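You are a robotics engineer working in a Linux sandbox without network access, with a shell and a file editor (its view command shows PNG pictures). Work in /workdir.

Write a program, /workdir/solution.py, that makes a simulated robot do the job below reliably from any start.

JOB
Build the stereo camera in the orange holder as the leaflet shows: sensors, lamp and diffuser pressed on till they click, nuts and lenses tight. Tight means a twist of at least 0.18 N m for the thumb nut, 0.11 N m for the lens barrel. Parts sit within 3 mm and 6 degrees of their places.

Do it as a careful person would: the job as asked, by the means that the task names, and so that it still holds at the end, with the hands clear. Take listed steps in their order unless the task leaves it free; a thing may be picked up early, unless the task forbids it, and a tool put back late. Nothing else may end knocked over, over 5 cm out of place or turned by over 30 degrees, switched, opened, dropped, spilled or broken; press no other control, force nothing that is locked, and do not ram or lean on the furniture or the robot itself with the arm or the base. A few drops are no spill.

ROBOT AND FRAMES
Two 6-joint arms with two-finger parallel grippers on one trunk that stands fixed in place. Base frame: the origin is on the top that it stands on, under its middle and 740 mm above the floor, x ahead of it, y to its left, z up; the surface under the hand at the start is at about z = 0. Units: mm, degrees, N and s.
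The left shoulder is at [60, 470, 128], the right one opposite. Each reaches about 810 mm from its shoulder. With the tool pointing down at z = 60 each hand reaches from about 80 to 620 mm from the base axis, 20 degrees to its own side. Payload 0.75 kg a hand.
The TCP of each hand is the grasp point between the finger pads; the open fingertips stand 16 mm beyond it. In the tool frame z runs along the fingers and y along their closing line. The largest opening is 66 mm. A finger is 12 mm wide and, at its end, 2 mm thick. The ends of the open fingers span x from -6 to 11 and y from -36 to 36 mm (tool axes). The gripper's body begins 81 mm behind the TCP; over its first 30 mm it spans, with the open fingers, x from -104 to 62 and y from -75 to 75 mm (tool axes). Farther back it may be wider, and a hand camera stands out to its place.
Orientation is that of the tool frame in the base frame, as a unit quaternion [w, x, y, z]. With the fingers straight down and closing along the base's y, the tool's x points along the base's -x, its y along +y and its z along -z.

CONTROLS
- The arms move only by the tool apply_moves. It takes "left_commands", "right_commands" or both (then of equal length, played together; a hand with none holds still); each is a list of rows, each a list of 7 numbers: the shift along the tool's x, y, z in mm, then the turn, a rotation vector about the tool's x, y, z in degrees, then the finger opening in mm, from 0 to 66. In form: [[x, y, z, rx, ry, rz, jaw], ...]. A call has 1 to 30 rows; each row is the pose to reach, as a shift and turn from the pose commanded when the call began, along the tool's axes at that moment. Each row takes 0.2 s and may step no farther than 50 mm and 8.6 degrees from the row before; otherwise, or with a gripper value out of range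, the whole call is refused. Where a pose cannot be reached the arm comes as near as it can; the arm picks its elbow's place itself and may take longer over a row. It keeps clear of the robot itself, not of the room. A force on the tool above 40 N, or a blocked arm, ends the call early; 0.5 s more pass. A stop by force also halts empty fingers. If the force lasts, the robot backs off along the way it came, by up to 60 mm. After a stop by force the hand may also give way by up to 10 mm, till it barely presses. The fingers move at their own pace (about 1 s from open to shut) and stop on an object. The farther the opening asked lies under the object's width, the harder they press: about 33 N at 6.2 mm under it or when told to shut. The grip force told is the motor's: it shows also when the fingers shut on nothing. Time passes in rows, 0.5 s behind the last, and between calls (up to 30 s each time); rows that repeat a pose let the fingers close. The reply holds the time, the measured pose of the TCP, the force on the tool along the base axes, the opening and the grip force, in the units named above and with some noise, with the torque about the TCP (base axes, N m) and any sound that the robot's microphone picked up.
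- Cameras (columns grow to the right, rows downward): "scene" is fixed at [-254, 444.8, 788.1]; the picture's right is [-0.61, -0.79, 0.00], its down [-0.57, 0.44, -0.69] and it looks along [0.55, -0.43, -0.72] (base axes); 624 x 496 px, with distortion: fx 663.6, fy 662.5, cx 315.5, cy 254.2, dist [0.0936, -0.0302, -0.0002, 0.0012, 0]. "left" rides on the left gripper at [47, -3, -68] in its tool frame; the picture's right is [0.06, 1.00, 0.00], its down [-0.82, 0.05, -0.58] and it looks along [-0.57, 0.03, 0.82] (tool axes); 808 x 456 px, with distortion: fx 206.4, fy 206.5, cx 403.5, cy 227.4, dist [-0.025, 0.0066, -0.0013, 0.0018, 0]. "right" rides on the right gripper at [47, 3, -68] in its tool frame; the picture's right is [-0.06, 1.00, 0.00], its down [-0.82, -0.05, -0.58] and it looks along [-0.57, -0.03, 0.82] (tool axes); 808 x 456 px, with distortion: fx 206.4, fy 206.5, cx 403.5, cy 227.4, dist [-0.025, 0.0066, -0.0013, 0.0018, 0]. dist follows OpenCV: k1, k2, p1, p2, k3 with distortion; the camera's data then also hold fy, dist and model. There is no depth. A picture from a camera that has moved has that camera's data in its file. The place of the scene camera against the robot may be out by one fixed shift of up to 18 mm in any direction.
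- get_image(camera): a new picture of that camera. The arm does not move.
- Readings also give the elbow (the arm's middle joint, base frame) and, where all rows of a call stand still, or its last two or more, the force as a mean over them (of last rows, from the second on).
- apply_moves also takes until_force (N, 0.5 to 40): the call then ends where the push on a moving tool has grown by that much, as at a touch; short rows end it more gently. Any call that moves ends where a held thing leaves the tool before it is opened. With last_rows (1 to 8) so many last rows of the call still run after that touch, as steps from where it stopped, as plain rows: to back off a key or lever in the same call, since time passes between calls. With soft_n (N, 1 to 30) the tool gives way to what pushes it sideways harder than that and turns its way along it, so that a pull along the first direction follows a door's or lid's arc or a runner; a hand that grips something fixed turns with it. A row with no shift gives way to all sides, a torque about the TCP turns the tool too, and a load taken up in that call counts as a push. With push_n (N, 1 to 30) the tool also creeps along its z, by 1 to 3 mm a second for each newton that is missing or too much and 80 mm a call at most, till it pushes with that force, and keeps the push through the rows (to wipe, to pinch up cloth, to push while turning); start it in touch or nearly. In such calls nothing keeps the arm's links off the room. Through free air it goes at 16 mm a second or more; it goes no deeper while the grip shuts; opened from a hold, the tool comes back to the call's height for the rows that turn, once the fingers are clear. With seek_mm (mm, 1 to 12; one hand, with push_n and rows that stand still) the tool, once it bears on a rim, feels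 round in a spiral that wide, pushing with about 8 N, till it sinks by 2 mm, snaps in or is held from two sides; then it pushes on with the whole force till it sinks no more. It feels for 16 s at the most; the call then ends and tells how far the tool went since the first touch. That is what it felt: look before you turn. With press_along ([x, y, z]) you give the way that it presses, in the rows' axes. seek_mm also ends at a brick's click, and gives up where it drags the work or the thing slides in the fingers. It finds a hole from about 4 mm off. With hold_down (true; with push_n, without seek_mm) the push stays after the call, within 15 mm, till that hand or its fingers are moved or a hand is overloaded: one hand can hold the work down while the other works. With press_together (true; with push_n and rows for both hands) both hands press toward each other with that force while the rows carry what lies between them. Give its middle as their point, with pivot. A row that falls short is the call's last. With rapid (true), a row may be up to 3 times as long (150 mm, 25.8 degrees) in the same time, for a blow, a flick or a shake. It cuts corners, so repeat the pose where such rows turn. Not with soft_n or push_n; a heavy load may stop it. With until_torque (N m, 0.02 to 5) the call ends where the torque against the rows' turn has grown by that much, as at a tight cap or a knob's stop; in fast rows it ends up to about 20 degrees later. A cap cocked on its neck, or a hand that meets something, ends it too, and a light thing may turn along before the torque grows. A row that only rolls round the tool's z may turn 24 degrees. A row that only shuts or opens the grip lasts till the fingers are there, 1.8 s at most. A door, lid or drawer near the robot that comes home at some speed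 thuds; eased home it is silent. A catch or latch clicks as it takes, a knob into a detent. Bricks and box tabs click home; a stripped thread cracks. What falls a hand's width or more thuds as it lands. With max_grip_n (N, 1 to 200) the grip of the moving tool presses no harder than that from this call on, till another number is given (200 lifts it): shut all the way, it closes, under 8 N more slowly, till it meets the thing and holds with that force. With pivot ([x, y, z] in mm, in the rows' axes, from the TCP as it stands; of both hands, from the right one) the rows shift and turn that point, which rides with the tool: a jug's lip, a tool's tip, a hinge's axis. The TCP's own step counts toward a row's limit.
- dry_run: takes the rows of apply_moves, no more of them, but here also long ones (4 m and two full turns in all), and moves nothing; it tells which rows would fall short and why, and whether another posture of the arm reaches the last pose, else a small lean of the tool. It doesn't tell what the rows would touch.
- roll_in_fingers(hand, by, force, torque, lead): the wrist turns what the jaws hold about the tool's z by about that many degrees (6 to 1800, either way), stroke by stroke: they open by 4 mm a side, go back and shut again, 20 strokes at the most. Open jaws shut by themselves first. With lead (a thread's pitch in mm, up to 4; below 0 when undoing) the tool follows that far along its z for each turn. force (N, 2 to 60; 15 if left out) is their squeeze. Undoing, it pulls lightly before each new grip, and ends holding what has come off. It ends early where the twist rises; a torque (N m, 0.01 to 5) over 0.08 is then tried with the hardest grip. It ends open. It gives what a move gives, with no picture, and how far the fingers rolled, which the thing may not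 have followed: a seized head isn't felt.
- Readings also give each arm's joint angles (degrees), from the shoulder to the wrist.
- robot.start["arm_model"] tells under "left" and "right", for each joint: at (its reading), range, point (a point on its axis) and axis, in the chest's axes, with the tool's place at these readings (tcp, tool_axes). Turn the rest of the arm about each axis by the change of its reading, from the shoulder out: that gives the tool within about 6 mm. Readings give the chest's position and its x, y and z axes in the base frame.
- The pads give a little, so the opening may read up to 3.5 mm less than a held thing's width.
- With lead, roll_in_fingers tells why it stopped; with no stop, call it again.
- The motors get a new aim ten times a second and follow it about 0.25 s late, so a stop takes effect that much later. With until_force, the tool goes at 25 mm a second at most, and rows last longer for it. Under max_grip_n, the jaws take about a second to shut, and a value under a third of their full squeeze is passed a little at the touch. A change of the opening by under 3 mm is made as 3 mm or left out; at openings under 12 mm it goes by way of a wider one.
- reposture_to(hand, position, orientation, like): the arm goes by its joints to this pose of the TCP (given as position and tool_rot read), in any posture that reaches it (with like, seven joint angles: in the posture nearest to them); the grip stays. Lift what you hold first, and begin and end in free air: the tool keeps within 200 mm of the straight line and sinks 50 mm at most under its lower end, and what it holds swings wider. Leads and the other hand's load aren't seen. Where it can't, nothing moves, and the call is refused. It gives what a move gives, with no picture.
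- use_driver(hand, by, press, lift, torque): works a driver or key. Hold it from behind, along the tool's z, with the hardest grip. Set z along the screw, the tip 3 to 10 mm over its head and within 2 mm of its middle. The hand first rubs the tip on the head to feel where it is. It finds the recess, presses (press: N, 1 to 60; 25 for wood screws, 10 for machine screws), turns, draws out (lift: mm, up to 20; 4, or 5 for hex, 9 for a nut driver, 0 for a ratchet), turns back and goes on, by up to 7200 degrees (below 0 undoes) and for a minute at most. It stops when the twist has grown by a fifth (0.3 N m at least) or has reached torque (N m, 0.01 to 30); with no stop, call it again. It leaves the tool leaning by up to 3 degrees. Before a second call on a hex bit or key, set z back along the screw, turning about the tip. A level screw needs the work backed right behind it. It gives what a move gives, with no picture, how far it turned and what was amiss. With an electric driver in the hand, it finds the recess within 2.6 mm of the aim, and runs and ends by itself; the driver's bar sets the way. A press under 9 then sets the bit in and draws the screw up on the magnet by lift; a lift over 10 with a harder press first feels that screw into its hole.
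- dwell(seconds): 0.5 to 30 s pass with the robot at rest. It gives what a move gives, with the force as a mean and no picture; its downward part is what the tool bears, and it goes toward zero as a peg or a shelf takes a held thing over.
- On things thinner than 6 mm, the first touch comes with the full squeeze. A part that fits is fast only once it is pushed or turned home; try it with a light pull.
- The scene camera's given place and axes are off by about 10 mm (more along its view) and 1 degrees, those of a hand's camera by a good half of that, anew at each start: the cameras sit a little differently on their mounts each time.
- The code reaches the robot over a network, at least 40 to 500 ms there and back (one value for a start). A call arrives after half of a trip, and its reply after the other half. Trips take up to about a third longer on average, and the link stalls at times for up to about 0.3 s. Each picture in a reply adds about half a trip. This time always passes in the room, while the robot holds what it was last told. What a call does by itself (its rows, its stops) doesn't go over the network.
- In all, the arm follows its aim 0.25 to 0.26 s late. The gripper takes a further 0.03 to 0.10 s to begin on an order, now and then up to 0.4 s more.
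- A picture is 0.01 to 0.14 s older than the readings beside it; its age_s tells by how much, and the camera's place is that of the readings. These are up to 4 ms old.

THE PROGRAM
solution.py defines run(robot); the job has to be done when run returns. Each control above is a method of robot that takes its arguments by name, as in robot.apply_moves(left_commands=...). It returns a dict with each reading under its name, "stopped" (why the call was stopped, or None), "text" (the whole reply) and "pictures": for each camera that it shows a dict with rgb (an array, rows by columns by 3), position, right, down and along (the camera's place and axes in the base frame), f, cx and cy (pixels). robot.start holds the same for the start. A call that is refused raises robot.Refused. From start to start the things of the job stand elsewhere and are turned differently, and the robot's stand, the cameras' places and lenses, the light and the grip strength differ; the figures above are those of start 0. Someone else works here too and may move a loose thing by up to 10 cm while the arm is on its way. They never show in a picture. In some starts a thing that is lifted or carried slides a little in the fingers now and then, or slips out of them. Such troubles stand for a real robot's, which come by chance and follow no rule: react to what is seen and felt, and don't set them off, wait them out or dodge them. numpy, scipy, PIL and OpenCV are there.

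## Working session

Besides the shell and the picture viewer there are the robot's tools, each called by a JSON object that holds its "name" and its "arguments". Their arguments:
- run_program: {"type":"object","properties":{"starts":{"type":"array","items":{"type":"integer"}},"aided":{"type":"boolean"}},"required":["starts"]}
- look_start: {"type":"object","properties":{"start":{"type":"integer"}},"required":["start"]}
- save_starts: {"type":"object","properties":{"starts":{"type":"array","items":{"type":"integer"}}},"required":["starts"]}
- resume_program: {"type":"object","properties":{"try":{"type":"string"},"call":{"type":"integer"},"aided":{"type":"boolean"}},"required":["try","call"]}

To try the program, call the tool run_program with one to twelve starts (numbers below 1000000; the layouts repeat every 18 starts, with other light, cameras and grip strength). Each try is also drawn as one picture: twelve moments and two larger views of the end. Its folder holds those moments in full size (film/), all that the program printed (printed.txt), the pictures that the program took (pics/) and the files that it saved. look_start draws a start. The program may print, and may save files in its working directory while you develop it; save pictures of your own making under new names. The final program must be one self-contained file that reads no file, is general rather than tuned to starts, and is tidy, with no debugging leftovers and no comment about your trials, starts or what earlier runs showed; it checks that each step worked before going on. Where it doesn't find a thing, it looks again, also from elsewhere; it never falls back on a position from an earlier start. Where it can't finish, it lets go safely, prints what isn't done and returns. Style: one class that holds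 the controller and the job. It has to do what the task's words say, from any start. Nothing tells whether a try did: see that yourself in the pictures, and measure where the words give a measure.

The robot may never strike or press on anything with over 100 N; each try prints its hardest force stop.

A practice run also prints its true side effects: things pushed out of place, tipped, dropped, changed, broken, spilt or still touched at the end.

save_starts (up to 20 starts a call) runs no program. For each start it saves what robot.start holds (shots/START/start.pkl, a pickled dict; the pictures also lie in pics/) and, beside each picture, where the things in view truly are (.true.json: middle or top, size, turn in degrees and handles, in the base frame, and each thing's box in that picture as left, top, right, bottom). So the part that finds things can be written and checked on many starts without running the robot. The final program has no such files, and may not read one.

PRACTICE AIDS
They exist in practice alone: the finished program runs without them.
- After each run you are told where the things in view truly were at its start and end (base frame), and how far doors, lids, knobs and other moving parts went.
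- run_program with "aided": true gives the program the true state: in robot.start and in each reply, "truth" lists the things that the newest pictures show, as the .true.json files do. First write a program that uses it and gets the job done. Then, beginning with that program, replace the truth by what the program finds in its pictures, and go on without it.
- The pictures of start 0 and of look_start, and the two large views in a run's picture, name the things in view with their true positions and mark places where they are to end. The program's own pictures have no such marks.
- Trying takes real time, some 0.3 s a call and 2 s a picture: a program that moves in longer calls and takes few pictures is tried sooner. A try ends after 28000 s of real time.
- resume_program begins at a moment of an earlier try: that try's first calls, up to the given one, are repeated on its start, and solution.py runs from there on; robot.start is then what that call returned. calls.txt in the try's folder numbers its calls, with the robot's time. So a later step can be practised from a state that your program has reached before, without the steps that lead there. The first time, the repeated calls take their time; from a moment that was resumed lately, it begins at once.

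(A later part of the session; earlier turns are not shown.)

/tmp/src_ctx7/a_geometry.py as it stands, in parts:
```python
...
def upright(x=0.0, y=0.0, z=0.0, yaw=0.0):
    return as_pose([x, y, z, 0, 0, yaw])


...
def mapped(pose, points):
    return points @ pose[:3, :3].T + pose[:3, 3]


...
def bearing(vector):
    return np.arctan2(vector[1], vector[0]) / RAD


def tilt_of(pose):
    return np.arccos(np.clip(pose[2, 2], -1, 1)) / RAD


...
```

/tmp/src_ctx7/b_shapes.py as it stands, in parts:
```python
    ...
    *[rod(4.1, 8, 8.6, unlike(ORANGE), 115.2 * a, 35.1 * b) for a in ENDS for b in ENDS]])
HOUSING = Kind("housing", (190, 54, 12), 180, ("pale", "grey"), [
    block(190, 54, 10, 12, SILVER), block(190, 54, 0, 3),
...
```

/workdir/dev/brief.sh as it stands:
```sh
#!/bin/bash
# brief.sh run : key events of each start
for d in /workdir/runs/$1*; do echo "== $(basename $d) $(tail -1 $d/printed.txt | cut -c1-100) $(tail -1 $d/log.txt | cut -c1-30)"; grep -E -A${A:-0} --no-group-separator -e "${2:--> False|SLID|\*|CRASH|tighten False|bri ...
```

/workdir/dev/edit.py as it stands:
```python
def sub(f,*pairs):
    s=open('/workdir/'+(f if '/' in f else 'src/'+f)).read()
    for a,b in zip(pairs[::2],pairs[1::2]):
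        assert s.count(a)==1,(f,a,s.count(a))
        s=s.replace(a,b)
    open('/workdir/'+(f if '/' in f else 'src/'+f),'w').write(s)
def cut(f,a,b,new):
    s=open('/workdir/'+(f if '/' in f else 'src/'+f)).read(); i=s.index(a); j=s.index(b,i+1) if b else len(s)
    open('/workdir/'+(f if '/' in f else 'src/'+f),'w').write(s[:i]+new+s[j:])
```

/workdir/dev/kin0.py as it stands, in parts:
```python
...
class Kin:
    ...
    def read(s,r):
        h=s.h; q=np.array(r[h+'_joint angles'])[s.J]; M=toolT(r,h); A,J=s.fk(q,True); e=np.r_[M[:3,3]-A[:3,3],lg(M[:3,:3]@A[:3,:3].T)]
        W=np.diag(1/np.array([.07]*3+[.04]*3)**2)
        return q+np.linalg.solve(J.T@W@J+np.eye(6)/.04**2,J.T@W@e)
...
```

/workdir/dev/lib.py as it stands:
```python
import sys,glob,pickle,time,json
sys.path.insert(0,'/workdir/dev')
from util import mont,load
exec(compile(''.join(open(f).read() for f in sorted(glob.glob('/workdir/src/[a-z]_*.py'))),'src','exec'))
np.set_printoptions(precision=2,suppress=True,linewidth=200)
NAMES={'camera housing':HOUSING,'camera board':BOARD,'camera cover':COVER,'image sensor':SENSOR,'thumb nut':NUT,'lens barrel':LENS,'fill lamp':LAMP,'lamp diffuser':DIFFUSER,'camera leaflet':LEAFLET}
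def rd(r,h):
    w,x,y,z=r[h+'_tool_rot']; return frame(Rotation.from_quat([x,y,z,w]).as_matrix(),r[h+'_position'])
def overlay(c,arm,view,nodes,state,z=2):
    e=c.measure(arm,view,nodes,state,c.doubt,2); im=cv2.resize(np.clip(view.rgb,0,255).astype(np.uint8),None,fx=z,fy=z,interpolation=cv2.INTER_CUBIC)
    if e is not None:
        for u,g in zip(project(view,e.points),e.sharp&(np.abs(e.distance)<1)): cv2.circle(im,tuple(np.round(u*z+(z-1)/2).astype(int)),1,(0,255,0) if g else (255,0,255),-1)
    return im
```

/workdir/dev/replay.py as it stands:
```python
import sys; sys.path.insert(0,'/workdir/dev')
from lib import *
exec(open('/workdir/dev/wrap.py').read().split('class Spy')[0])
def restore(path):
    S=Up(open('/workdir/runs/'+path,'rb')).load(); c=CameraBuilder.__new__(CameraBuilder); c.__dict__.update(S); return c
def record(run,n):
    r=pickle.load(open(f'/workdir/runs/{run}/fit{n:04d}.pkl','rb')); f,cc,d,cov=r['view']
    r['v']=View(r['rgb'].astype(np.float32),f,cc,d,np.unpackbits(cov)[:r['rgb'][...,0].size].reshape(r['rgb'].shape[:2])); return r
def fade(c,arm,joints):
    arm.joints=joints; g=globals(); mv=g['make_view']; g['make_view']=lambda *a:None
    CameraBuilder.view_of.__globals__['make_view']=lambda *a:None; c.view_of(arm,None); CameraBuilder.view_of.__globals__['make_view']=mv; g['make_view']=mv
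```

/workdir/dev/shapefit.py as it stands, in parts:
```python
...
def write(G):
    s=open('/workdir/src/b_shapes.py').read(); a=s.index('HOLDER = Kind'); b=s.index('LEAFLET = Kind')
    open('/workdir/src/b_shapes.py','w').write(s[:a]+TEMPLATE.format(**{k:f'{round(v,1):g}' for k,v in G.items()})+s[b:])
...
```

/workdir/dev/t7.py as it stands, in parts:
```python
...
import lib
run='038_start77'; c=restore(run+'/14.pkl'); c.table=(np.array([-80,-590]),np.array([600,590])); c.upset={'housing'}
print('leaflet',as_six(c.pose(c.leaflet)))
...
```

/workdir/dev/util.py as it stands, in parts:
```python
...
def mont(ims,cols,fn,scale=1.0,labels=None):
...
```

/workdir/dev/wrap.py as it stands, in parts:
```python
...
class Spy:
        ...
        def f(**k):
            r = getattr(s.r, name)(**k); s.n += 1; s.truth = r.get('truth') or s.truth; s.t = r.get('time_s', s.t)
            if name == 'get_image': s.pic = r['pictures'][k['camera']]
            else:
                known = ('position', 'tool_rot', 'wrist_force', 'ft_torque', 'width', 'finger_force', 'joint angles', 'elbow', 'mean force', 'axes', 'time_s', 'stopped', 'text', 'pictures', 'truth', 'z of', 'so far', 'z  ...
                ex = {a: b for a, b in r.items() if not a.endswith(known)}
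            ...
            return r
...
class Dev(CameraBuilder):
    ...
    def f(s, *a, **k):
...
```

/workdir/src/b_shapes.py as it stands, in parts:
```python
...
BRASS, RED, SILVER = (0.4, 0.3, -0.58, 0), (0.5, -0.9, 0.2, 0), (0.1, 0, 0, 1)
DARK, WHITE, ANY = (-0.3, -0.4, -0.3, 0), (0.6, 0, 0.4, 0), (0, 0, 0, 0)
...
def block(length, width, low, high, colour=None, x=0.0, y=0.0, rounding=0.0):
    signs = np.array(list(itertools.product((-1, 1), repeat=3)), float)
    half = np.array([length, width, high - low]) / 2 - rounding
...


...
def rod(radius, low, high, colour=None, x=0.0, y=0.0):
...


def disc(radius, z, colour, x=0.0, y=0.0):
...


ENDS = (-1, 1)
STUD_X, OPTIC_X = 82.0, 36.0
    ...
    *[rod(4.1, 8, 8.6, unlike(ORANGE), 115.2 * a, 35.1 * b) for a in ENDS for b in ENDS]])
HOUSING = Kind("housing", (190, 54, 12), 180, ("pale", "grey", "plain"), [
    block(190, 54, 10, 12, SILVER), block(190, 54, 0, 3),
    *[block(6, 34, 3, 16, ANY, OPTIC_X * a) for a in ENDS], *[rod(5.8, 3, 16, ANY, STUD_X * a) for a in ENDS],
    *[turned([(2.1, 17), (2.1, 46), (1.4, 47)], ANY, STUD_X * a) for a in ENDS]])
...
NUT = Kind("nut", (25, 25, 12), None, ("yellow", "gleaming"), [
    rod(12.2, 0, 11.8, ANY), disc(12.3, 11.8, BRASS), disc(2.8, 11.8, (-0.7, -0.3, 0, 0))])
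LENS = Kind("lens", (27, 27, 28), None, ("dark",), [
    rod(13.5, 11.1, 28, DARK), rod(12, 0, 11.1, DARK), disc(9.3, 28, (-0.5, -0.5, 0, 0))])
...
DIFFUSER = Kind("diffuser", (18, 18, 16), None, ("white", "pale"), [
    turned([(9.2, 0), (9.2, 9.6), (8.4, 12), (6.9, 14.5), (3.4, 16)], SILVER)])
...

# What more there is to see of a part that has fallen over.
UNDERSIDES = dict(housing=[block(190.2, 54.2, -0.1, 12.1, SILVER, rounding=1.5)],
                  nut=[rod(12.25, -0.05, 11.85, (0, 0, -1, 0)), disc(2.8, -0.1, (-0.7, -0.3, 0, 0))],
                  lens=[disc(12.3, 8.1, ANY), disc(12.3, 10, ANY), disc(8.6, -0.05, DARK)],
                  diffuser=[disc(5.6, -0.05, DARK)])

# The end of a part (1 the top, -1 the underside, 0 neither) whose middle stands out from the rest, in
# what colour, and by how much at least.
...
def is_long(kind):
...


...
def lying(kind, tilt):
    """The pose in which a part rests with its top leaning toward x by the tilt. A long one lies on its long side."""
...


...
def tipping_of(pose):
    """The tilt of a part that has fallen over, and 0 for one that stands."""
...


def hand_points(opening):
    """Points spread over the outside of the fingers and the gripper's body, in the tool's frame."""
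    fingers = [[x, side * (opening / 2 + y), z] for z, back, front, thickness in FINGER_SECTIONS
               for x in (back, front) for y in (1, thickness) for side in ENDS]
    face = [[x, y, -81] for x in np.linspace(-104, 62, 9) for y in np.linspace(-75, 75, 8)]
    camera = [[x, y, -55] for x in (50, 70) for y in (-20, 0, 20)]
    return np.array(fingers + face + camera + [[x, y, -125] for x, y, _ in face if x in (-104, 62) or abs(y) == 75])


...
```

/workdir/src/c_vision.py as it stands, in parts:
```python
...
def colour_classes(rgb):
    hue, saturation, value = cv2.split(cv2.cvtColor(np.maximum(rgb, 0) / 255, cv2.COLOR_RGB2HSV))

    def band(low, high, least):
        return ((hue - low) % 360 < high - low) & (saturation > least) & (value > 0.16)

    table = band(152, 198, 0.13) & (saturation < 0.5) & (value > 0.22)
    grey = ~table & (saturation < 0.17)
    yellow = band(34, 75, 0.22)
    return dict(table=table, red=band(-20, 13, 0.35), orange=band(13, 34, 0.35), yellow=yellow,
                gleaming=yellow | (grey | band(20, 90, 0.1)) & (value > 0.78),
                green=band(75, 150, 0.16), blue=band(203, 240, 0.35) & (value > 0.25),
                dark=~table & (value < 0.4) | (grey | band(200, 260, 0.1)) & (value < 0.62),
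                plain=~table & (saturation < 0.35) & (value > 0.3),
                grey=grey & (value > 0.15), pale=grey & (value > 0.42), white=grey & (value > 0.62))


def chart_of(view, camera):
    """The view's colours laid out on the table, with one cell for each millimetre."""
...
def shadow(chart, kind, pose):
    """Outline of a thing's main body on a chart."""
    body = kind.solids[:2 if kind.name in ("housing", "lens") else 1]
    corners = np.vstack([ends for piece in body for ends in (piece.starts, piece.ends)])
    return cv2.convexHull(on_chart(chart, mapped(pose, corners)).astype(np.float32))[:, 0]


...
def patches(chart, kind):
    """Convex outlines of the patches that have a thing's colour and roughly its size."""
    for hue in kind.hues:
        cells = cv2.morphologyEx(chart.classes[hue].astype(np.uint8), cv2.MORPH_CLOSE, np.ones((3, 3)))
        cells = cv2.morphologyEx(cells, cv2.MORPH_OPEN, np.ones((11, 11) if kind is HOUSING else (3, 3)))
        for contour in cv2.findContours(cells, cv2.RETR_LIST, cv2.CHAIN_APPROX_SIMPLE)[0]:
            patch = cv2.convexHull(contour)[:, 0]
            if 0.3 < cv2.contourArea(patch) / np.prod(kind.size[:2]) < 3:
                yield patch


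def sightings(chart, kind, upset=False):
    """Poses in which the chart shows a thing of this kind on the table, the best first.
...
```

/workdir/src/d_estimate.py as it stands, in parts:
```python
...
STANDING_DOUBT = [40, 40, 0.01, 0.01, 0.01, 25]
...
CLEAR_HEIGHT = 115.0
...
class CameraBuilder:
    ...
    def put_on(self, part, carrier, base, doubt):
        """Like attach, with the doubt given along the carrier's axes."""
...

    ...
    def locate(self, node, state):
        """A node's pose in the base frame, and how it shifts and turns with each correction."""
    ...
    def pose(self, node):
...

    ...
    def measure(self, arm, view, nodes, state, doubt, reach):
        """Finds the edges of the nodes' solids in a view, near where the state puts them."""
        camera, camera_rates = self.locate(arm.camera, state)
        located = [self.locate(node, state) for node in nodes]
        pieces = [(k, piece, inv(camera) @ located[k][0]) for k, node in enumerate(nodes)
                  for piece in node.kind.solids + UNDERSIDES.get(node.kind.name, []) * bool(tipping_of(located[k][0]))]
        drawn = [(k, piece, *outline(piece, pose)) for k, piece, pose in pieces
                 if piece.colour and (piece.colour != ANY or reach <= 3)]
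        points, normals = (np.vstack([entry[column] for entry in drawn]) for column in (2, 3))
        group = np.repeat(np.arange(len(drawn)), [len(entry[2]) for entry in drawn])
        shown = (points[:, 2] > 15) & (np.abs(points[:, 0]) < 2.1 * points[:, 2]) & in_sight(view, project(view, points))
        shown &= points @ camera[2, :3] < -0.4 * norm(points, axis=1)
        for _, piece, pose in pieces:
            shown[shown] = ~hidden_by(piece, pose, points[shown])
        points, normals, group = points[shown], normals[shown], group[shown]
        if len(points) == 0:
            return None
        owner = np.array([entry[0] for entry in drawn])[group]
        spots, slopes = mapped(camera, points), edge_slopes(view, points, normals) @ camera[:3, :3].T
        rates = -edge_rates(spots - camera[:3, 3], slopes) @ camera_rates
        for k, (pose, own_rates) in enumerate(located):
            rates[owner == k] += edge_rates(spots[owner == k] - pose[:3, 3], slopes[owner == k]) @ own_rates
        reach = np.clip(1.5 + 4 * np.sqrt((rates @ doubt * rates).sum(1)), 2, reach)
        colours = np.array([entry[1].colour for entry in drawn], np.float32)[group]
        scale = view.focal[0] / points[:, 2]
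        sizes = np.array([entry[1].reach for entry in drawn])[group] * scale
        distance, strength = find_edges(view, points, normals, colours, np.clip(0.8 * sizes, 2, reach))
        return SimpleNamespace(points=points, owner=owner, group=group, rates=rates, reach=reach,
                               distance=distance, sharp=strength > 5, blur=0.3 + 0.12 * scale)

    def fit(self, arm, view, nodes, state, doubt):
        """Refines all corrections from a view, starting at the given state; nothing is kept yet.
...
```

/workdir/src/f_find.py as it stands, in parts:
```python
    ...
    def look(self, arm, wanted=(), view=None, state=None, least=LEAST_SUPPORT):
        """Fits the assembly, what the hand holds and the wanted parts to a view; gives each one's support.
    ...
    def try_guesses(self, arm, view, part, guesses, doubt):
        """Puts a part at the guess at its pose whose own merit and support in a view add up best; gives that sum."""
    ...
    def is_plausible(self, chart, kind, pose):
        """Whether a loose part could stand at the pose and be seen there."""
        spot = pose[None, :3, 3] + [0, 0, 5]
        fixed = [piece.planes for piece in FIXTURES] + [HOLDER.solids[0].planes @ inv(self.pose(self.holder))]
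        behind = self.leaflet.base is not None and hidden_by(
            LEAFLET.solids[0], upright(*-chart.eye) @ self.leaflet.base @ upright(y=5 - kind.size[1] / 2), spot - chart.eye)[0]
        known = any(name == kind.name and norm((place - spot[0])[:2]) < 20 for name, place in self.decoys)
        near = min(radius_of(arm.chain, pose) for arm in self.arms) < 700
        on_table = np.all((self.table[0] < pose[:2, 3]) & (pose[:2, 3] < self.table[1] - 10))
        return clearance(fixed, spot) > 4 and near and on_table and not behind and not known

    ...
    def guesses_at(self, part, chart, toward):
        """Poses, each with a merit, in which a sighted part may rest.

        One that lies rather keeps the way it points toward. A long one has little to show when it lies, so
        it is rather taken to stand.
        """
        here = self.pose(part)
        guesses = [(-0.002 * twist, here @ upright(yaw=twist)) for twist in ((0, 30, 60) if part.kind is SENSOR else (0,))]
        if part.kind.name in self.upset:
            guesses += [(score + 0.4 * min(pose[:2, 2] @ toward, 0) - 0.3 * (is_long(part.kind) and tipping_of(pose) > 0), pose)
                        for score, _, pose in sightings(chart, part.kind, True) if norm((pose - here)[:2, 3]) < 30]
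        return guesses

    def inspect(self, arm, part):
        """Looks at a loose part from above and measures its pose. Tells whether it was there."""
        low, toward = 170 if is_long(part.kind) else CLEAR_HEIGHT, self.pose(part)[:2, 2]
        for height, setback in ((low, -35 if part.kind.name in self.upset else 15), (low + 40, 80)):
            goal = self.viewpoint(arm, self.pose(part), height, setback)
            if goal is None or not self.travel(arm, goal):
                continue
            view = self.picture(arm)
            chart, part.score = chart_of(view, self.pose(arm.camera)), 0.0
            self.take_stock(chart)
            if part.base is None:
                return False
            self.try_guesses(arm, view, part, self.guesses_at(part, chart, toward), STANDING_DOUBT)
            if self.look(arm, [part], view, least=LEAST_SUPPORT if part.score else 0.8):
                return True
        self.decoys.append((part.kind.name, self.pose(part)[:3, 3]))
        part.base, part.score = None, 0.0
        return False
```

```bash
cd /workdir; N=50 W=150 dev/brief.sh 040 'SEEN|MARK|LOST|STANDS|NO DROP|WRONG|CRASH|\*|pick'
```

```text
== 040_start72  144 371s END
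17 43s SEEN housing 0 to -167 [130. 188.] sup 0.92 true [(0, [132.0, 188.0, 24.0], -130.0)]
22 55s pick l housing [-36.  -13.2  19.3  32.9  32.9 -85.6] grip6/2 -> True F[ 3. -6. -3.] w5.4 g30.1
31 77s MARK dropped housing
37 101s SEEN housing 127 to 150 [180.  19.] sup 0.78 true [(90, [182.0, 19.0, 27.0], 60.0)]
41 114s SEEN not housing true [(90, [182.0, 19.0, 27.0], 60.0)]
59 159s SEEN not housing true [(90, [182.0, 19.0, 27.0], 60.0)]
65 172s SEEN housing 127 to 0 [501.  98.] sup 0.63 true [(90, [182.0, 19.0, 27.0], 60.0)]
69 181s SEEN not housing true [(90, [182.0, 19.0, 27.0], 60.0)]
75 196s SEEN not housing true [(90, [182.0, 19.0, 27.0], 60.0)]
90 236s    * apply_moves  {'left hand out of reach, approached as far as the arm can': "row 28 (row 28: the arm would meet the robot's body; short by 
90 236s SEEN not housing true [(90, [182.0, 19.0, 27.0], 60.0)]
94 246s SEEN cover 0 to 143 [ 376. -244.] sup 0.95 true [(0, [376.0, -246.0, 15.0], -85.0)]
101 265s    * apply_moves stopped in row 4 (right hand): the held thing left the tool; the commanded pose is now the measured one {}
101 265s pick r cover [-36.   12.9  37.6 -32.8  32.8  85.6] grip16/2 -> True F[2. 2. 1.] w0.0 g23.7
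111 291s MARK dropped cover
115 303s SEEN not cover true [(0, [378.0, -246.0, 15.0], -84.0)]
140 362s SEEN cover 0 to 97 [ 377. -244.] sup 1.0 true [(0, [378.0, -246.0, 15.0], -84.0)]
140 362s STANDS after 1
== 040_start75  150 365s END
17 41s SEEN housing 0 to -176 [203. 131.] sup 0.93 true [(0, [200.0, 130.0, 24.0], 120.0)]
19 46s pick l housing [202.5 130.9  -0.   -0.   -0.  120.2] grip6/2 -> False F[ 1. -5. -1.] w20.1 g0.1
21 50s SEEN housing 0 to -144 [202. 131.] sup 0.88 true [(0, [200.0, 130.0, 24.0], 120.0)]
23 55s pick l housing [202.1 130.6   0.   -0.   -0.  120.2] grip6/2 -> False F[ 0.  2. -1.] w20.7 g0.3
25 59s SEEN housing 0 to -155 [201. 130.] sup 0.89 true [(0, [200.0, 130.0, 24.0], 120.0)]
30 70s pick l housing [-36.    8.5  23.9 -32.8 -32.8 -85.6] grip6/2 -> True F[-0.  0. -4.] w5.4 g33.3
40 99s MARK dropped housing
47 126s SEEN not housing true [(90, [151.0, 37.0, 27.0], -120.0)]
53 140s SEEN not housing true [(90, [151.0, 37.0, 27.0], -120.0)]
63 160s SEEN not housing true [(90, [151.0, 37.0, 27.0], -120.0)]
73 180s SEEN not housing true [(90, [151.0, 37.0, 27.0], -120.0)]
83 201s SEEN not housing true [(90, [151.0, 37.0, 27.0], -120.0)]
93 222s SEEN not housing true [(90, [151.0, 37.0, 27.0], -120.0)]
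96 233s SEEN cover 0 to -30 [ 571. -345.] sup 0.98 true [(0, [568.0, -343.0, 15.0], 161.0)]
102 248s    * apply_moves stopped in row 4 (right hand): the held thing left the tool; the commanded pose is now the measured one {}
102 248s pick r cover [-36.   12.9  37.8 -32.8  32.8  85.6] grip16/2 -> True F[-5.  0. -1.] w0.0 g25.4
113 279s MARK dropped cover
119 297s SEEN not cover true [(0, [569.0, -341.0, 15.0], 161.0)]
146 357s SEEN cover 0 to 178 [ 572. -342.] sup 1.0 true [(0, [569.0, -341.0, 15.0], 161.0)]
146 357s STANDS after 1
== 040_start78  114 311s END
17 47s SEEN housing 0 to 172 [ 93. 192.] sup 0.88 true [(0, [96.0, 197.0, 24.0], 67.0)]
26 68s pick l housing [-36.    8.6  25.6 -32.8 -32.8 -85.6] grip6/2 -> True F[ 0. -0. -4.] w5.2 g29.7
35 93s MARK dropped housing
38 104s SEEN housing 90 to -1 [175.   2.] sup 0.6 true [(90, [200.0, 5.0, 27.0], 90.0)]
41 116s SEEN housing 90 to 0 [175.   2.] sup 0.55 true [(90, [200.0, 5.0, 27.0], 90.0)]
48 135s pick l housing [  -2.6   21.4    6.     0.1 -127.2 -127.2] grip12/1 -> True F[-2.  9. -5.] w9.8 g30.0
53 147s WRONG way
62 174s SEEN not housing true [(116, [240.0, -31.0, 20.0], 60.0)]
68 187s SEEN housing 90 to -30 [231. -25.] sup 0.57 true [(116, [240.0, -31.0, 20.0], 60.0)]
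70 192s pick r housing [231.2 -24.9  27.   80.8  47.1  47.1] grip12/1 -> False F[ 1.  2. -2.] w50.0 g0.1
72 196s SEEN housing 90 to -30 [228. -32.] sup 0.62 true [(116, [240.0, -31.0, 20.0], 60.0)]
74 201s pick r housing [227.7 -31.6  27.   80.9  46.9  46.9] grip12/1 -> False F[-3. -5. -1.] w50.0 g0.1
76 204s SEEN housing 90 to -30 [227. -33.] sup 0.67 true [(116, [240.0, -31.0, 20.0], 60.0)]
78 209s pick r housing [227.2 -32.6  27.   80.9  46.9  46.9] grip12/1 -> False F[-0.  0. -0.] w50.0 g0.1
80 213s SEEN housing 90 to -30 [227. -33.] sup 0.65 true [(116, [240.0, -31.0, 20.0], 60.0)]
82 218s pick r housing [227.2 -32.7  27.   80.9  46.9  46.9] grip12/1 -> False F[-1. -5. -2.] w50.0 g0.2
84 224s SEEN cover 0 to -134 [ 495. -328.] sup 0.8 true [(0, [497.0, -325.0, 15.0], 175.0)]
91 242s    * apply_moves stopped in row 4 (right hand): the held thing left the tool; the commanded pose is now the measured one {}
91 242s pick r cover [-36.    8.6  41.  -33.1 -33.1 -85.5] grip16/2 -> True F[ 1.  0. -1.] w0.0 g23.4
102 275s MARK dropped cover
105 285s SEEN not cover true [(0, [498.0, -323.0, 15.0], 176.0)]
110 301s SEEN cover 0 to -4 [ 496. -325.] sup 1.0 true [(0, [498.0, -323.0, 15.0], 176.0)]
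110 301s STANDS after 1
== 040_start80  115 264s END
17 38s SEEN housing 0 to -140 [181. 289.] sup 0.87 true [(0, [186.0, 291.0, 24.0], -11.0)]
23 53s pick l housing [-36.   13.5  20.3 -33.   33.   85.5] grip6/2 -> True F[ 0. -1. -4.] w5.4 g33.1
32 73s MARK dropped housing
34 79s SEEN housing 90 to -1 [177.   3.] sup 0.55 true [(90, [204.0, 2.0, 27.0], -90.0)]
36 82s SEEN housing 90 to -1 [177.   3.] sup 0.63 true [(90, [204.0, 2.0, 27.0], -90.0)]
38 86s pick l housing [177.1   2.5  27.   69.7  68.6  68.6] grip12/1 -> False F[ 0. -3.  0.] w50.0 g0.0
40 89s SEEN housing 90 to -1 [177.   3.] sup 0.62 true [(90, [204.0, 2.0, 27.0], -90.0)]
42 93s pick l housing [177.2   2.7  27.   69.8  68.5  68.5] grip12/1 -> False F[-1.  1. -0.] w50.0 g0.1
44 96s SEEN housing 90 to -1 [177.   2.] sup 0.59 true [(90, [204.0, 2.0, 27.0], -90.0)]
46 100s pick l housing [177.3   2.3  27.   69.8  68.5  68.5] grip12/1 -> False F[ 1. -5.  1.] w50.0 g0.0
48 103s SEEN housing 90 to -1 [177.   2.] sup 0.65 true [(90, [204.0, 2.0, 27.0], -90.0)]
50 107s pick l housing [177.2   1.9  27.   69.8  68.5  68.5] grip12/1 -> False F[ 1. -3.  1.] w50.0 g0.0
52 110s SEEN housing 90 to -1 [177.   2.] sup 0.65 true [(90, [204.0, 2.0, 27.0], -90.0)]
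54 114s pick l housing [177.2   1.7  27.   69.8  68.5  68.5] grip12/1 -> False F[-0. -1.  1.] w50.0 g0.0
56 118s SEEN housing 90 to -1 [177.   1.] sup 0.66 true [(90, [204.0, 2.0, 27.0], -90.0)]
62 130s pick l housing [ -3.3  22.5   6.    0.  127.3 127.3] grip12/1 -> True F[ 2. -6. -1.] w10.3 g33.2
67 140s WRONG way
74 158s SEEN cover 0 to 141 [ 529. -370.] sup 0.85 true [(0, [535.0, -363.0, 15.0], -63.0)]
80 172s pick r cover [  -3.2    0.    20.8    0.    -0.  -180. ] grip54/9 -> True F[ 4.  0. -2.] w53.4 g32.8
90 199s SEEN cover 0 to -162 [145.  72.] sup 0.81 true [(0, [151.0, 77.0, 15.0], 60.0)]
97 220s    * apply_moves stopped in row 1 (left hand): the held thing left the tool; the commanded pose is now the measured one {}
99 224s pick l cover [145.2  72.5  -0.    0.   -0.   60.2] grip16/2 -> False F[ 3. -8. -1.] w29.0 g0.0
103 233s SEEN cover 0 to -130 [106.  90.] sup 0.94 true [(0, [112.0, 94.0, 15.0], 39.0)]
110 250s pick l cover [106.   89.7  -0.    0.    0.   38.6] grip16/2 -> False F[-0. -1.  0.] w29.0 g0.0
```

```bash
cd /workdir/dev; cat > t8.py <<'E'
from replay import *
import os,re
ims=[];labs=[]
for run,ns in (('040_start72',(37,39,41)),('040_start75',(45,47,53)),('040_start78',(38,42,62,68,70)),('040_start80',(34,38,61))):
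    have=sorted(int(f[-8:-4]) for f in glob.glob(f'/workdir/runs/{run}/fit*.pkl')); print(run,[h for h in have if 30<h<95])
    for n in ns:
        n=min(have,key=lambda h:abs(h-n)); r=record(run,n)
        ims.append(r['rgb'][:330,170:640]); labs.append(f'{run[-2:]}:{n}')
mont(ims,4,'/workdir/v/a.png',0.72,labs)
E
python3 t8.py
```

```text
040_start72 [34, 37, 39, 41, 57, 59, 63, 65, 67, 69, 73, 75, 89, 94]
040_start75 [44, 47, 51, 53, 61, 63, 71, 73, 81, 83, 91, 93]
040_start78 [38, 41, 43, 50, 60, 62, 66, 68, 70, 72, 74, 76, 78, 80, 82, 84, 86]
040_start80 [34, 36, 38, 40, 42, 44, 46, 48, 50, 52, 54, 56, 58, 64, 74, 76, 82, 90, 93]
```

View /workdir/v/a.png

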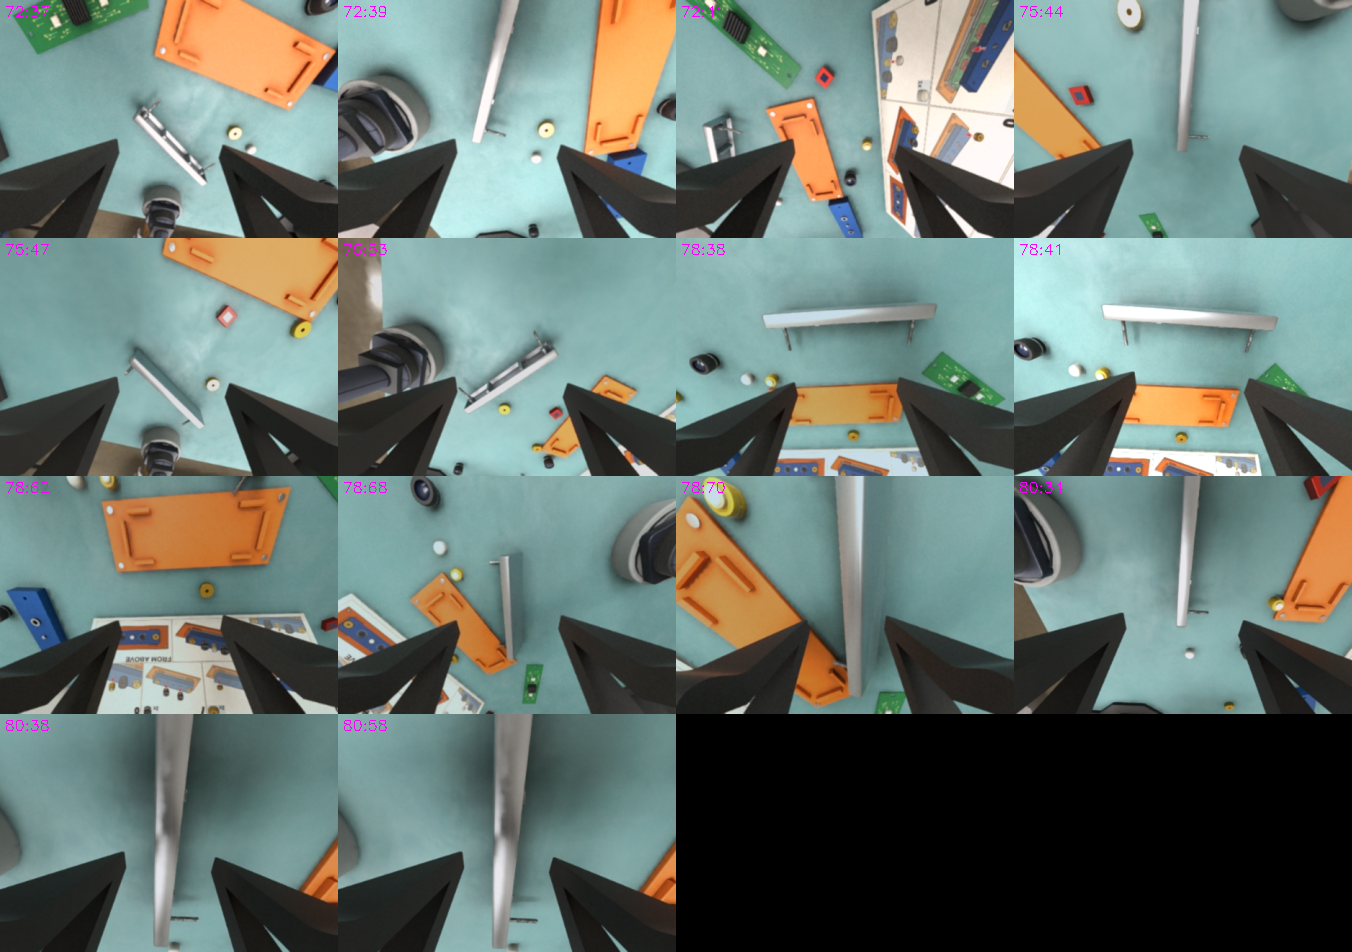

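```bash
cd /workdir/dev; cat > /tmp/e5.py <<'E'
import sys; sys.path.insert(0,'/workdir/dev')
from edit import *
cut('b_shapes.py','# What more there is to see of a part','# The end of a part (1 the top','''# What there is to see of a part that has fallen over. The housing mirrors the table, but for its upper wall.
LYING_SOLIDS = dict(
    housing=[block(190, 0.4, 0, 12, SILVER, y=26.8), block(190, 53.6, 0, 12, y=-0.2), *HOUSING.solids[-2:]],
    nut=[*NUT.solids, rod(12.25, -0.05, 11.85, (0, 0, -1, 0)), disc(2.8, -0.1, (-0.7, -0.3, 0, 0))],
    lens=[*LENS.solids, disc(12.3, 8.1, ANY), disc(12.3, 10, ANY), disc(8.6, -0.05, DARK)],
    diffuser=[*DIFFUSER.solids, disc(5.6, -0.05, DARK)])

''')
sub('b_shapes.py','("pale", "grey", "plain"), [','("pale", "grey"), [','''def hand_points(opening):''','''def visible_solids(kind, pose):
    return LYING_SOLIDS.get(kind.name, kind.solids) if tipping_of(pose) else kind.solids


def hand_points(opening):''')
sub('c_vision.py','''                plain=~table & (saturation < 0.35) & (value > 0.3),
''','','''    body = kind.solids[:2 if kind.name in ("housing", "lens") else 1]
''','''    body = visible_solids(kind, pose)[:2 if kind is LENS or kind is HOUSING and not tipping_of(pose) else 1]
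''','''    for hue in kind.hues:
        cells''','''    for hue, least in itertools.product(kind.hues, (11, 5) if kind is HOUSING else (3,)):
        cells''','np.ones((11, 11) if kind is HOUSING else (3, 3))','np.ones((least, least))',
'if 0.3 < cv2.contourArea(patch)','if (0.15 if is_long(kind) else 0.3) < cv2.contourArea(patch)')
sub('d_estimate.py','''for k, node in enumerate(nodes)
                  for piece in node.kind.solids + UNDERSIDES.get(node.kind.name, []) * bool(tipping_of(located[k][0]))]''','''for k, node in enumerate(nodes)
                  for piece in visible_solids(node.kind, located[k][0])]''')
sub('f_find.py','spot = pose[None, :3, 3] + [0, 0, 5]','spot = np.array([[*pose[:2, 3], 5]])',
'''        low, toward = 170 if is_long(part.kind) else CLEAR_HEIGHT, self.pose(part)[:2, 2]
        for height, setback in ((low, -35 if part.kind.name in self.upset else 15), (low + 40, 80)):
''','''        low, ahead = (170, 15) if is_long(part.kind) else (CLEAR_HEIGHT, -35 if part.kind.name in self.upset else 15)
        toward = self.pose(part)[:2, 2]
        for height, setback in ((low, ahead), (low + 40, 80)):
''')
E
python3 /tmp/e5.py; cat > t6.py <<'E'
from replay import *
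import time
ims=[];labs=[]
for run,mark,ns in (('038_start77',14,(47,49,53,55,65,73,90,92,108)),('040_start72',31,(34,37,39,41,57,59,65)),('040_start75',40,(44,47,51,53)),('040_start78',35,(38,41,60,66,68,72)),('040_start80',32,(34,)),('039_start72',28,(32,34,49)),('039_start73',32,(36,))):
    c=restore(f'{run}/{mark}.pkl'); c.__dict__.setdefault('table',(np.array([-80,-590]),np.array([600,590]))); c.upset={'housing'}; part=c.parts[0]
    for n in ns:
        r=record(run,n); arm=c.arms[r['hand']=='right']; fade(c,arm,r['joints']); v=r['v']
        c.put_on(part,None,upright(0,600),STANDING_DOUBT); c.look(arm,view=v); t0=time.time()
        ch=chart_of(v,c.pose(arm.camera)); S=[s for s in sightings(ch,HOUSING,True) if c.is_plausible(ch,HOUSING,s.pose)]
        tr=[(t['tilt'],t['centre'][:2],t['yaw']) for t in r['truth'] if 'housing' in t['name']]
        im=np.clip(v.rgb,0,255).astype(np.uint8); txt=''
        if S:
            c.put_on(part,None,S[0].pose,STANDING_DOUBT); G=c.guesses_at(part,ch,np.zeros(2)); c.try_guesses(arm,v,part,G,STANDING_DOUBT)
            F=c.fit(arm,v,[part],c.state,c.doubt); p=c.locate(part,F.state)[0]; im=overlay(c,arm,v,[part],F.state,1)
            txt=f'{S[0].score:.2f} n{len(G)} -> sup {F.support[0]:.2f} t{tilt_of(p):.0f} to {bearing(p[:2,2]):.0f} {mapped(p,np.array([0,0,23.5]))[:2].round()}'
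        print(run[-2:],n,txt,tr,f'{time.time()-t0:.1f}s'); ims.append(im[:330,170:640]); labs.append(f'{run[-2:]}:{n}')
mont(ims,6,'/workdir/v/a.png',0.5,labs)
E
python3 t6.py
```

```text
77 47  [(127, [182.0, 18.0], -90.0)] 0.2s
77 49  [(127, [182.0, 18.0], -90.0)] 0.3s
77 53 0.65 n13 -> sup 0.15 t0 to -170 [205.  16.] [(127, [182.0, 18.0], -90.0)] 0.8s
77 55 0.70 n7 -> sup 0.14 t0 to -101 [212.  18.] [(127, [182.0, 18.0], -90.0)] 0.6s
77 65 0.64 n13 -> sup 0.20 t0 to -169 [217.  19.] [(127, [182.0, 18.0], -90.0)] 0.8s
77 73 0.52 n13 -> sup 0.37 t90 to 180 [164.  22.] [(127, [182.0, 18.0], -90.0)] 0.6s
77 90 0.75 n7 -> sup 0.20 t0 to -28 [217.  21.] [(127, [182.0, 18.0], -90.0)] 0.5s
77 92 0.70 n7 -> sup 0.23 t0 to -103 [211.  15.] [(127, [182.0, 18.0], -90.0)] 0.6s
77 108 0.87 n13 -> sup 0.14 t0 to 100 [216.  17.] [(127, [182.0, 18.0], -90.0)] 0.8s
72 34 0.62 n38 -> sup 0.65 t90 to -29 [182.  19.] [(90, [182.0, 19.0], 60.0)] 1.2s
72 37 0.74 n13 -> sup 0.47 t0 to -45 [170.  24.] [(90, [182.0, 19.0], 60.0)] 0.8s
72 39 0.57 n25 -> sup 0.61 t90 to -32 [184.  20.] [(90, [182.0, 19.0], 60.0)] 0.9s
72 41  [(90, [182.0, 19.0], 60.0)] 0.2s
72 57 0.66 n43 -> sup 0.57 t90 to -29 [181.  19.] [(90, [182.0, 19.0], 60.0)] 1.5s
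72 59  [(90, [182.0, 19.0], 60.0)] 0.2s
72 65 0.62 n37 -> sup 0.69 t90 to -30 [181.  21.] [(90, [182.0, 19.0], 60.0)] 1.7s
75 44 0.65 n45 -> sup 0.52 t90 to 150 [150.  37.] [(90, [151.0, 37.0], -120.0)] 1.7s
75 47 0.71 n37 -> sup 0.87 t90 to 150 [153.  38.] [(90, [151.0, 37.0], -120.0)] 1.8s
75 51 0.67 n49 -> sup 0.50 t90 to 150 [154.  40.] [(90, [151.0, 37.0], -120.0)] 2.6s
75 53 0.69 n13 -> sup 0.21 t0 to 90 [183.  21.] [(90, [151.0, 37.0], -120.0)] 1.2s
78 38 0.82 n43 -> sup 0.61 t90 to -1 [196.   1.] [(90, [200.0, 5.0], 90.0)] 2.4s
78 41 0.80 n40 -> sup 0.48 t90 to -0 [197.   5.] [(90, [200.0, 5.0], 90.0)] 2.2s
78 60 0.79 n34 -> sup 0.56 t127 to 150 [237. -32.] [(116, [240.0, -31.0], 60.0)] 1.8s
78 66 0.77 n49 -> sup 0.62 t90 to 150 [219. -24.] [(116, [240.0, -31.0], 60.0)] 1.7s
78 68 0.77 n46 -> sup 0.61 t90 to -30 [251. -40.] [(116, [240.0, -31.0], 60.0)] 2.0s
78 72 0.75 n48 -> sup 0.68 t90 to -30 [248. -43.] [(116, [240.0, -31.0], 60.0)] 1.8s
80 34 0.72 n47 -> sup 0.59 t90 to -2 [201.   1.] [(90, [204.0, 2.0], -90.0)] 1.7s
72 32 0.97 n13 -> sup 0.43 t0 to 55 [192.  -5.] [(0, [180.0, -3.0], 176.0)] 0.9s
72 34 0.97 n13 -> sup 0.80 t0 to 149 [178.  -2.] [(0, [180.0, -3.0], 176.0)] 0.9s
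72 49 0.94 n13 -> sup 0.83 t0 to -93 [180.  -1.] [(0, [182.0, -1.0], -120.0)] 0.9s
73 36 0.99 n13 -> sup 0.87 t0 to -91 [154. -18.] [(0, [150.0, -17.0], -93.0)] 0.9s
```

```bash
cd /workdir/dev; python3 - <<'E'
import sys; sys.path.insert(0,'/workdir/dev')
from edit import *
sub('f_find.py','if norm((pose - here)[:2, 3]) < 30]','if norm((pose - here)[:2, 3]) < max(30, part.kind.size[0] / 2)]')
s=open('/workdir/dev/t6.py').read()
s=s.replace("im=overlay(c,arm,v,[part],F.state,1)","im=overlay(c,arm,v,[part],F.state,2)").replace("ims.append(im[:330,170:640]); labs.append(f'{run[-2:]}:{n}')","f'{run[-2:]}:{n}' in sys.argv and (ims.append(im[:560,450:1150]), labs.append(f'{run[-2:]}:{n}'))").replace("mont(ims,6,'/workdir/v/a.png',0.5,labs)","mont(ims,3,'/workdir/v/a.png',0.7,labs)")
open('/workdir/dev/t6.py','w').write(s)
E
python3 t6.py 72:32 78:41 75:51 77:90 72:37 78:68 | cut -c1-100
```

```text
77 47  [(127, [182.0, 18.0], -90.0)] 0.3s
77 49  [(127, [182.0, 18.0], -90.0)] 0.3s
77 53 0.65 n13 -> sup 0.15 t0 to -170 [205.  16.] [(127, [182.0, 18.0], -90.0)] 1.1s
77 55 0.70 n7 -> sup 0.14 t0 to -101 [212.  18.] [(127, [182.0, 18.0], -90.0)] 1.2s
77 65 0.64 n13 -> sup 0.20 t0 to -169 [217.  19.] [(127, [182.0, 18.0], -90.0)] 1.1s
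77 73 0.52 n13 -> sup 0.37 t90 to 180 [164.  22.] [(127, [182.0, 18.0], -90.0)] 0.9s
77 90 0.75 n7 -> sup 0.20 t0 to -28 [217.  21.] [(127, [182.0, 18.0], -90.0)] 0.6s
77 92 0.70 n7 -> sup 0.23 t0 to -103 [211.  15.] [(127, [182.0, 18.0], -90.0)] 0.6s
77 108 0.87 n13 -> sup 0.14 t0 to 100 [216.  17.] [(127, [182.0, 18.0], -90.0)] 0.9s
72 34 0.62 n38 -> sup 0.65 t90 to -29 [182.  19.] [(90, [182.0, 19.0], 60.0)] 1.3s
72 37 0.74 n13 -> sup 0.47 t0 to -45 [170.  24.] [(90, [182.0, 19.0], 60.0)] 1.0s
72 39 0.57 n25 -> sup 0.61 t90 to -32 [184.  20.] [(90, [182.0, 19.0], 60.0)] 1.0s
72 41  [(90, [182.0, 19.0], 60.0)] 0.2s
72 57 0.66 n43 -> sup 0.57 t90 to -29 [181.  19.] [(90, [182.0, 19.0], 60.0)] 1.9s
72 59  [(90, [182.0, 19.0], 60.0)] 0.2s
72 65 0.62 n37 -> sup 0.69 t90 to -30 [181.  21.] [(90, [182.0, 19.0], 60.0)] 1.4s
75 44 0.65 n45 -> sup 0.52 t90 to 150 [150.  37.] [(90, [151.0, 37.0], -120.0)] 2.3s
75 47 0.71 n37 -> sup 0.87 t90 to 150 [153.  38.] [(90, [151.0, 37.0], -120.0)] 2.4s
75 51 0.67 n49 -> sup 0.50 t90 to 150 [154.  40.] [(90, [151.0, 37.0], -120.0)] 2.8s
75 53 0.69 n13 -> sup 0.21 t0 to 90 [183.  21.] [(90, [151.0, 37.0], -120.0)] 1.3s
78 38 0.82 n43 -> sup 0.61 t90 to -1 [196.   1.] [(90, [200.0, 5.0], 90.0)] 2.2s
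78 41 0.80 n40 -> sup 0.48 t90 to -0 [197.   5.] [(90, [200.0, 5.0], 90.0)] 1.6s
78 60 0.79 n40 -> sup 0.56 t127 to 150 [237. -32.] [(116, [240.0, -31.0], 60.0)] 1.5s
78 66 0.77 n49 -> sup 0.62 t90 to 150 [219. -24.] [(116, [240.0, -31.0], 60.0)] 1.9s
78 68 0.77 n46 -> sup 0.61 t90 to -30 [251. -40.] [(116, [240.0, -31.0], 60.0)] 2.2s
78 72 0.75 n48 -> sup 0.68 t90 to -30 [248. -43.] [(116, [240.0, -31.0], 60.0)] 2.0s
80 34 0.72 n47 -> sup 0.59 t90 to -2 [201.   1.] [(90, [204.0, 2.0], -90.0)] 2.1s
72 32 0.97 n13 -> sup 0.43 t0 to 55 [192.  -5.] [(0, [180.0, -3.0], 176.0)] 1.1s
72 34 0.97 n13 -> sup 0.80 t0 to 149 [178.  -2.] [(0, [180.0, -3.0], 176.0)] 1.1s
72 49 0.94 n13 -> sup 0.83 t0 to -93 [180.  -1.] [(0, [182.0, -1.0], -120.0)] 1.0s
73 36 0.99 n13 -> sup 0.87 t0 to -91 [154. -18.] [(0, [150.0, -17.0], -93.0)] 1.1s
```

View /workdir/v/a.png

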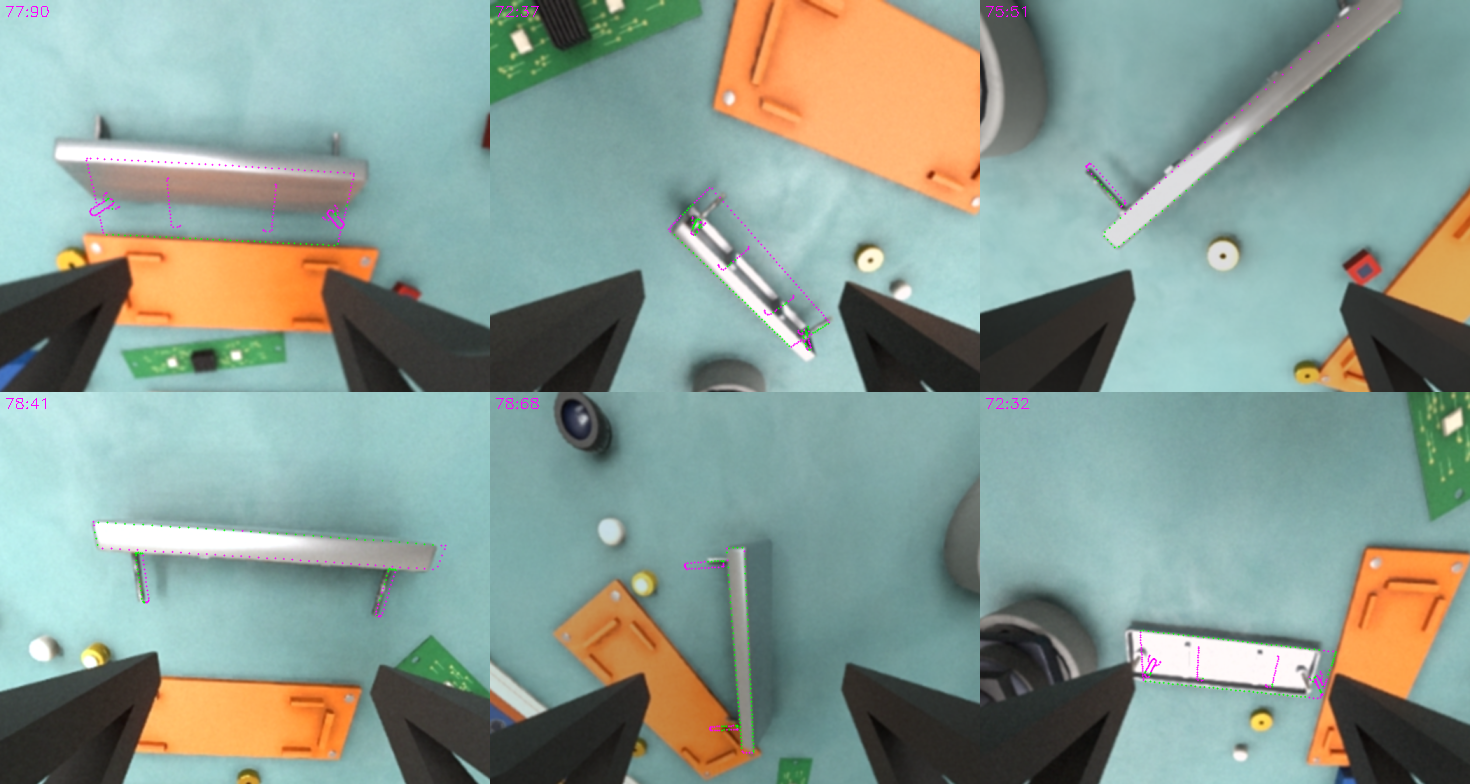

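```bash
cd /workdir/dev; cat > t7.py <<'E'
from replay import *
shots=[]
for run,mark,ns,(t,b,x,y) in (('038_start77',14,(47,49,53,55,65,73,90,92,108),(127,180,191,18)),('040_start72',31,(34,37,39,57,65),(90,-30,182,19)),('040_start75',40,(44,47,51,53),(90,150,151,37)),('040_start78',35,(38,41,43),(90,0,197,3)),('040_start80',32,(34,36,38),(90,-1,201,2))):
    c=restore(f'{run}/{mark}.pkl'); part=c.parts[0]
    for n in ns:
        r=record(run,n); arm=c.arms[r['hand']=='right']; fade(c,arm,r['joints']); v=r['v']
        c.put_on(part,None,upright(0,600),STANDING_DOUBT); c.look(arm,view=v)
        p=upright(0,0,0,b)@lying(HOUSING,t); p[:2,3]+=np.array([x,y])-mapped(p,np.array([0,0,23.5]))[:2]
        shots.append((c,arm,v,arm.joints,c.state.copy(),c.doubt.copy(),p))
def trial(L=190,lo=0,hi=12,y=26.8,col=SILVER,stud=ANY,top=47,r=2.1):
    LYING_SOLIDS['housing']=[block(L,0.4,lo,hi,col,y=y),block(L,2*y,lo,hi,y=-0.2),*[rod(r,17,top,stud,STUD_X*a) for a in ENDS]]; out=[]
    for c,arm,v,j,s,d,p in shots:
        arm.joints=j; c.state=s.copy(); c.doubt=d.copy(); part=c.parts[0]
        c.put_on(part,None,p,[4,4,.01,.01,.01,2]); out.append(c.fit(arm,v,[part],c.state,c.doubt).support[0])
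    return np.array(out)
for k in [{},dict(hi=13),dict(hi=14),dict(hi=14,L=188),dict(hi=14,L=186),dict(hi=13,L=188),dict(hi=14,L=188,stud=DARK),dict(hi=14,L=188,stud=SILVER),dict(hi=14,L=188,stud=(-.3,-.4,-.3,.5)),dict(hi=14,L=188,col=(.4,0,0,.7)),dict(hi=14,L=188,col=(.8,-.5,0,.3)),dict(hi=14,L=188,top=45)]:
    o=trial(**k); print(k,o.mean().round(3),np.sort(o)[:6])
E
python3 t7.py
```

```text
{} 0.609 [0.47 0.48 0.5  0.51 0.51 0.53]
{'hi': 13} 0.7 [0.54 0.57 0.62 0.63 0.63 0.65]
{'hi': 14} 0.734 [0.53 0.56 0.56 0.56 0.62 0.64]
{'hi': 14, 'L': 188} 0.752 [0.47 0.56 0.58 0.58 0.62 0.65]
{'hi': 14, 'L': 186} 0.766 [0.51 0.52 0.55 0.6  0.64 0.65]
{'hi': 13, 'L': 188} 0.722 [0.52 0.56 0.58 0.59 0.64 0.66]
{'hi': 14, 'L': 188, 'stud': (-0.3, -0.4, -0.3, 0)} 0.742 [0.43 0.52 0.57 0.58 0.61 0.62]
{'hi': 14, 'L': 188, 'stud': (0.1, 0, 0, 1)} 0.711 [0.51 0.54 0.58 0.62 0.63 0.64]
{'hi': 14, 'L': 188, 'stud': (-0.3, -0.4, -0.3, 0.5)} 0.752 [0.45 0.52 0.53 0.58 0.61 0.62]
{'hi': 14, 'L': 188, 'col': (0.4, 0, 0, 0.7)} 0.69 [0.44 0.49 0.49 0.53 0.57 0.59]
{'hi': 14, 'L': 188, 'col': (0.8, -0.5, 0, 0.3)} 0.677 [0.29 0.32 0.4  0.49 0.51 0.53]
{'hi': 14, 'L': 188, 'top': 45} 0.765 [0.52 0.55 0.58 0.6  0.62 0.63]
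```

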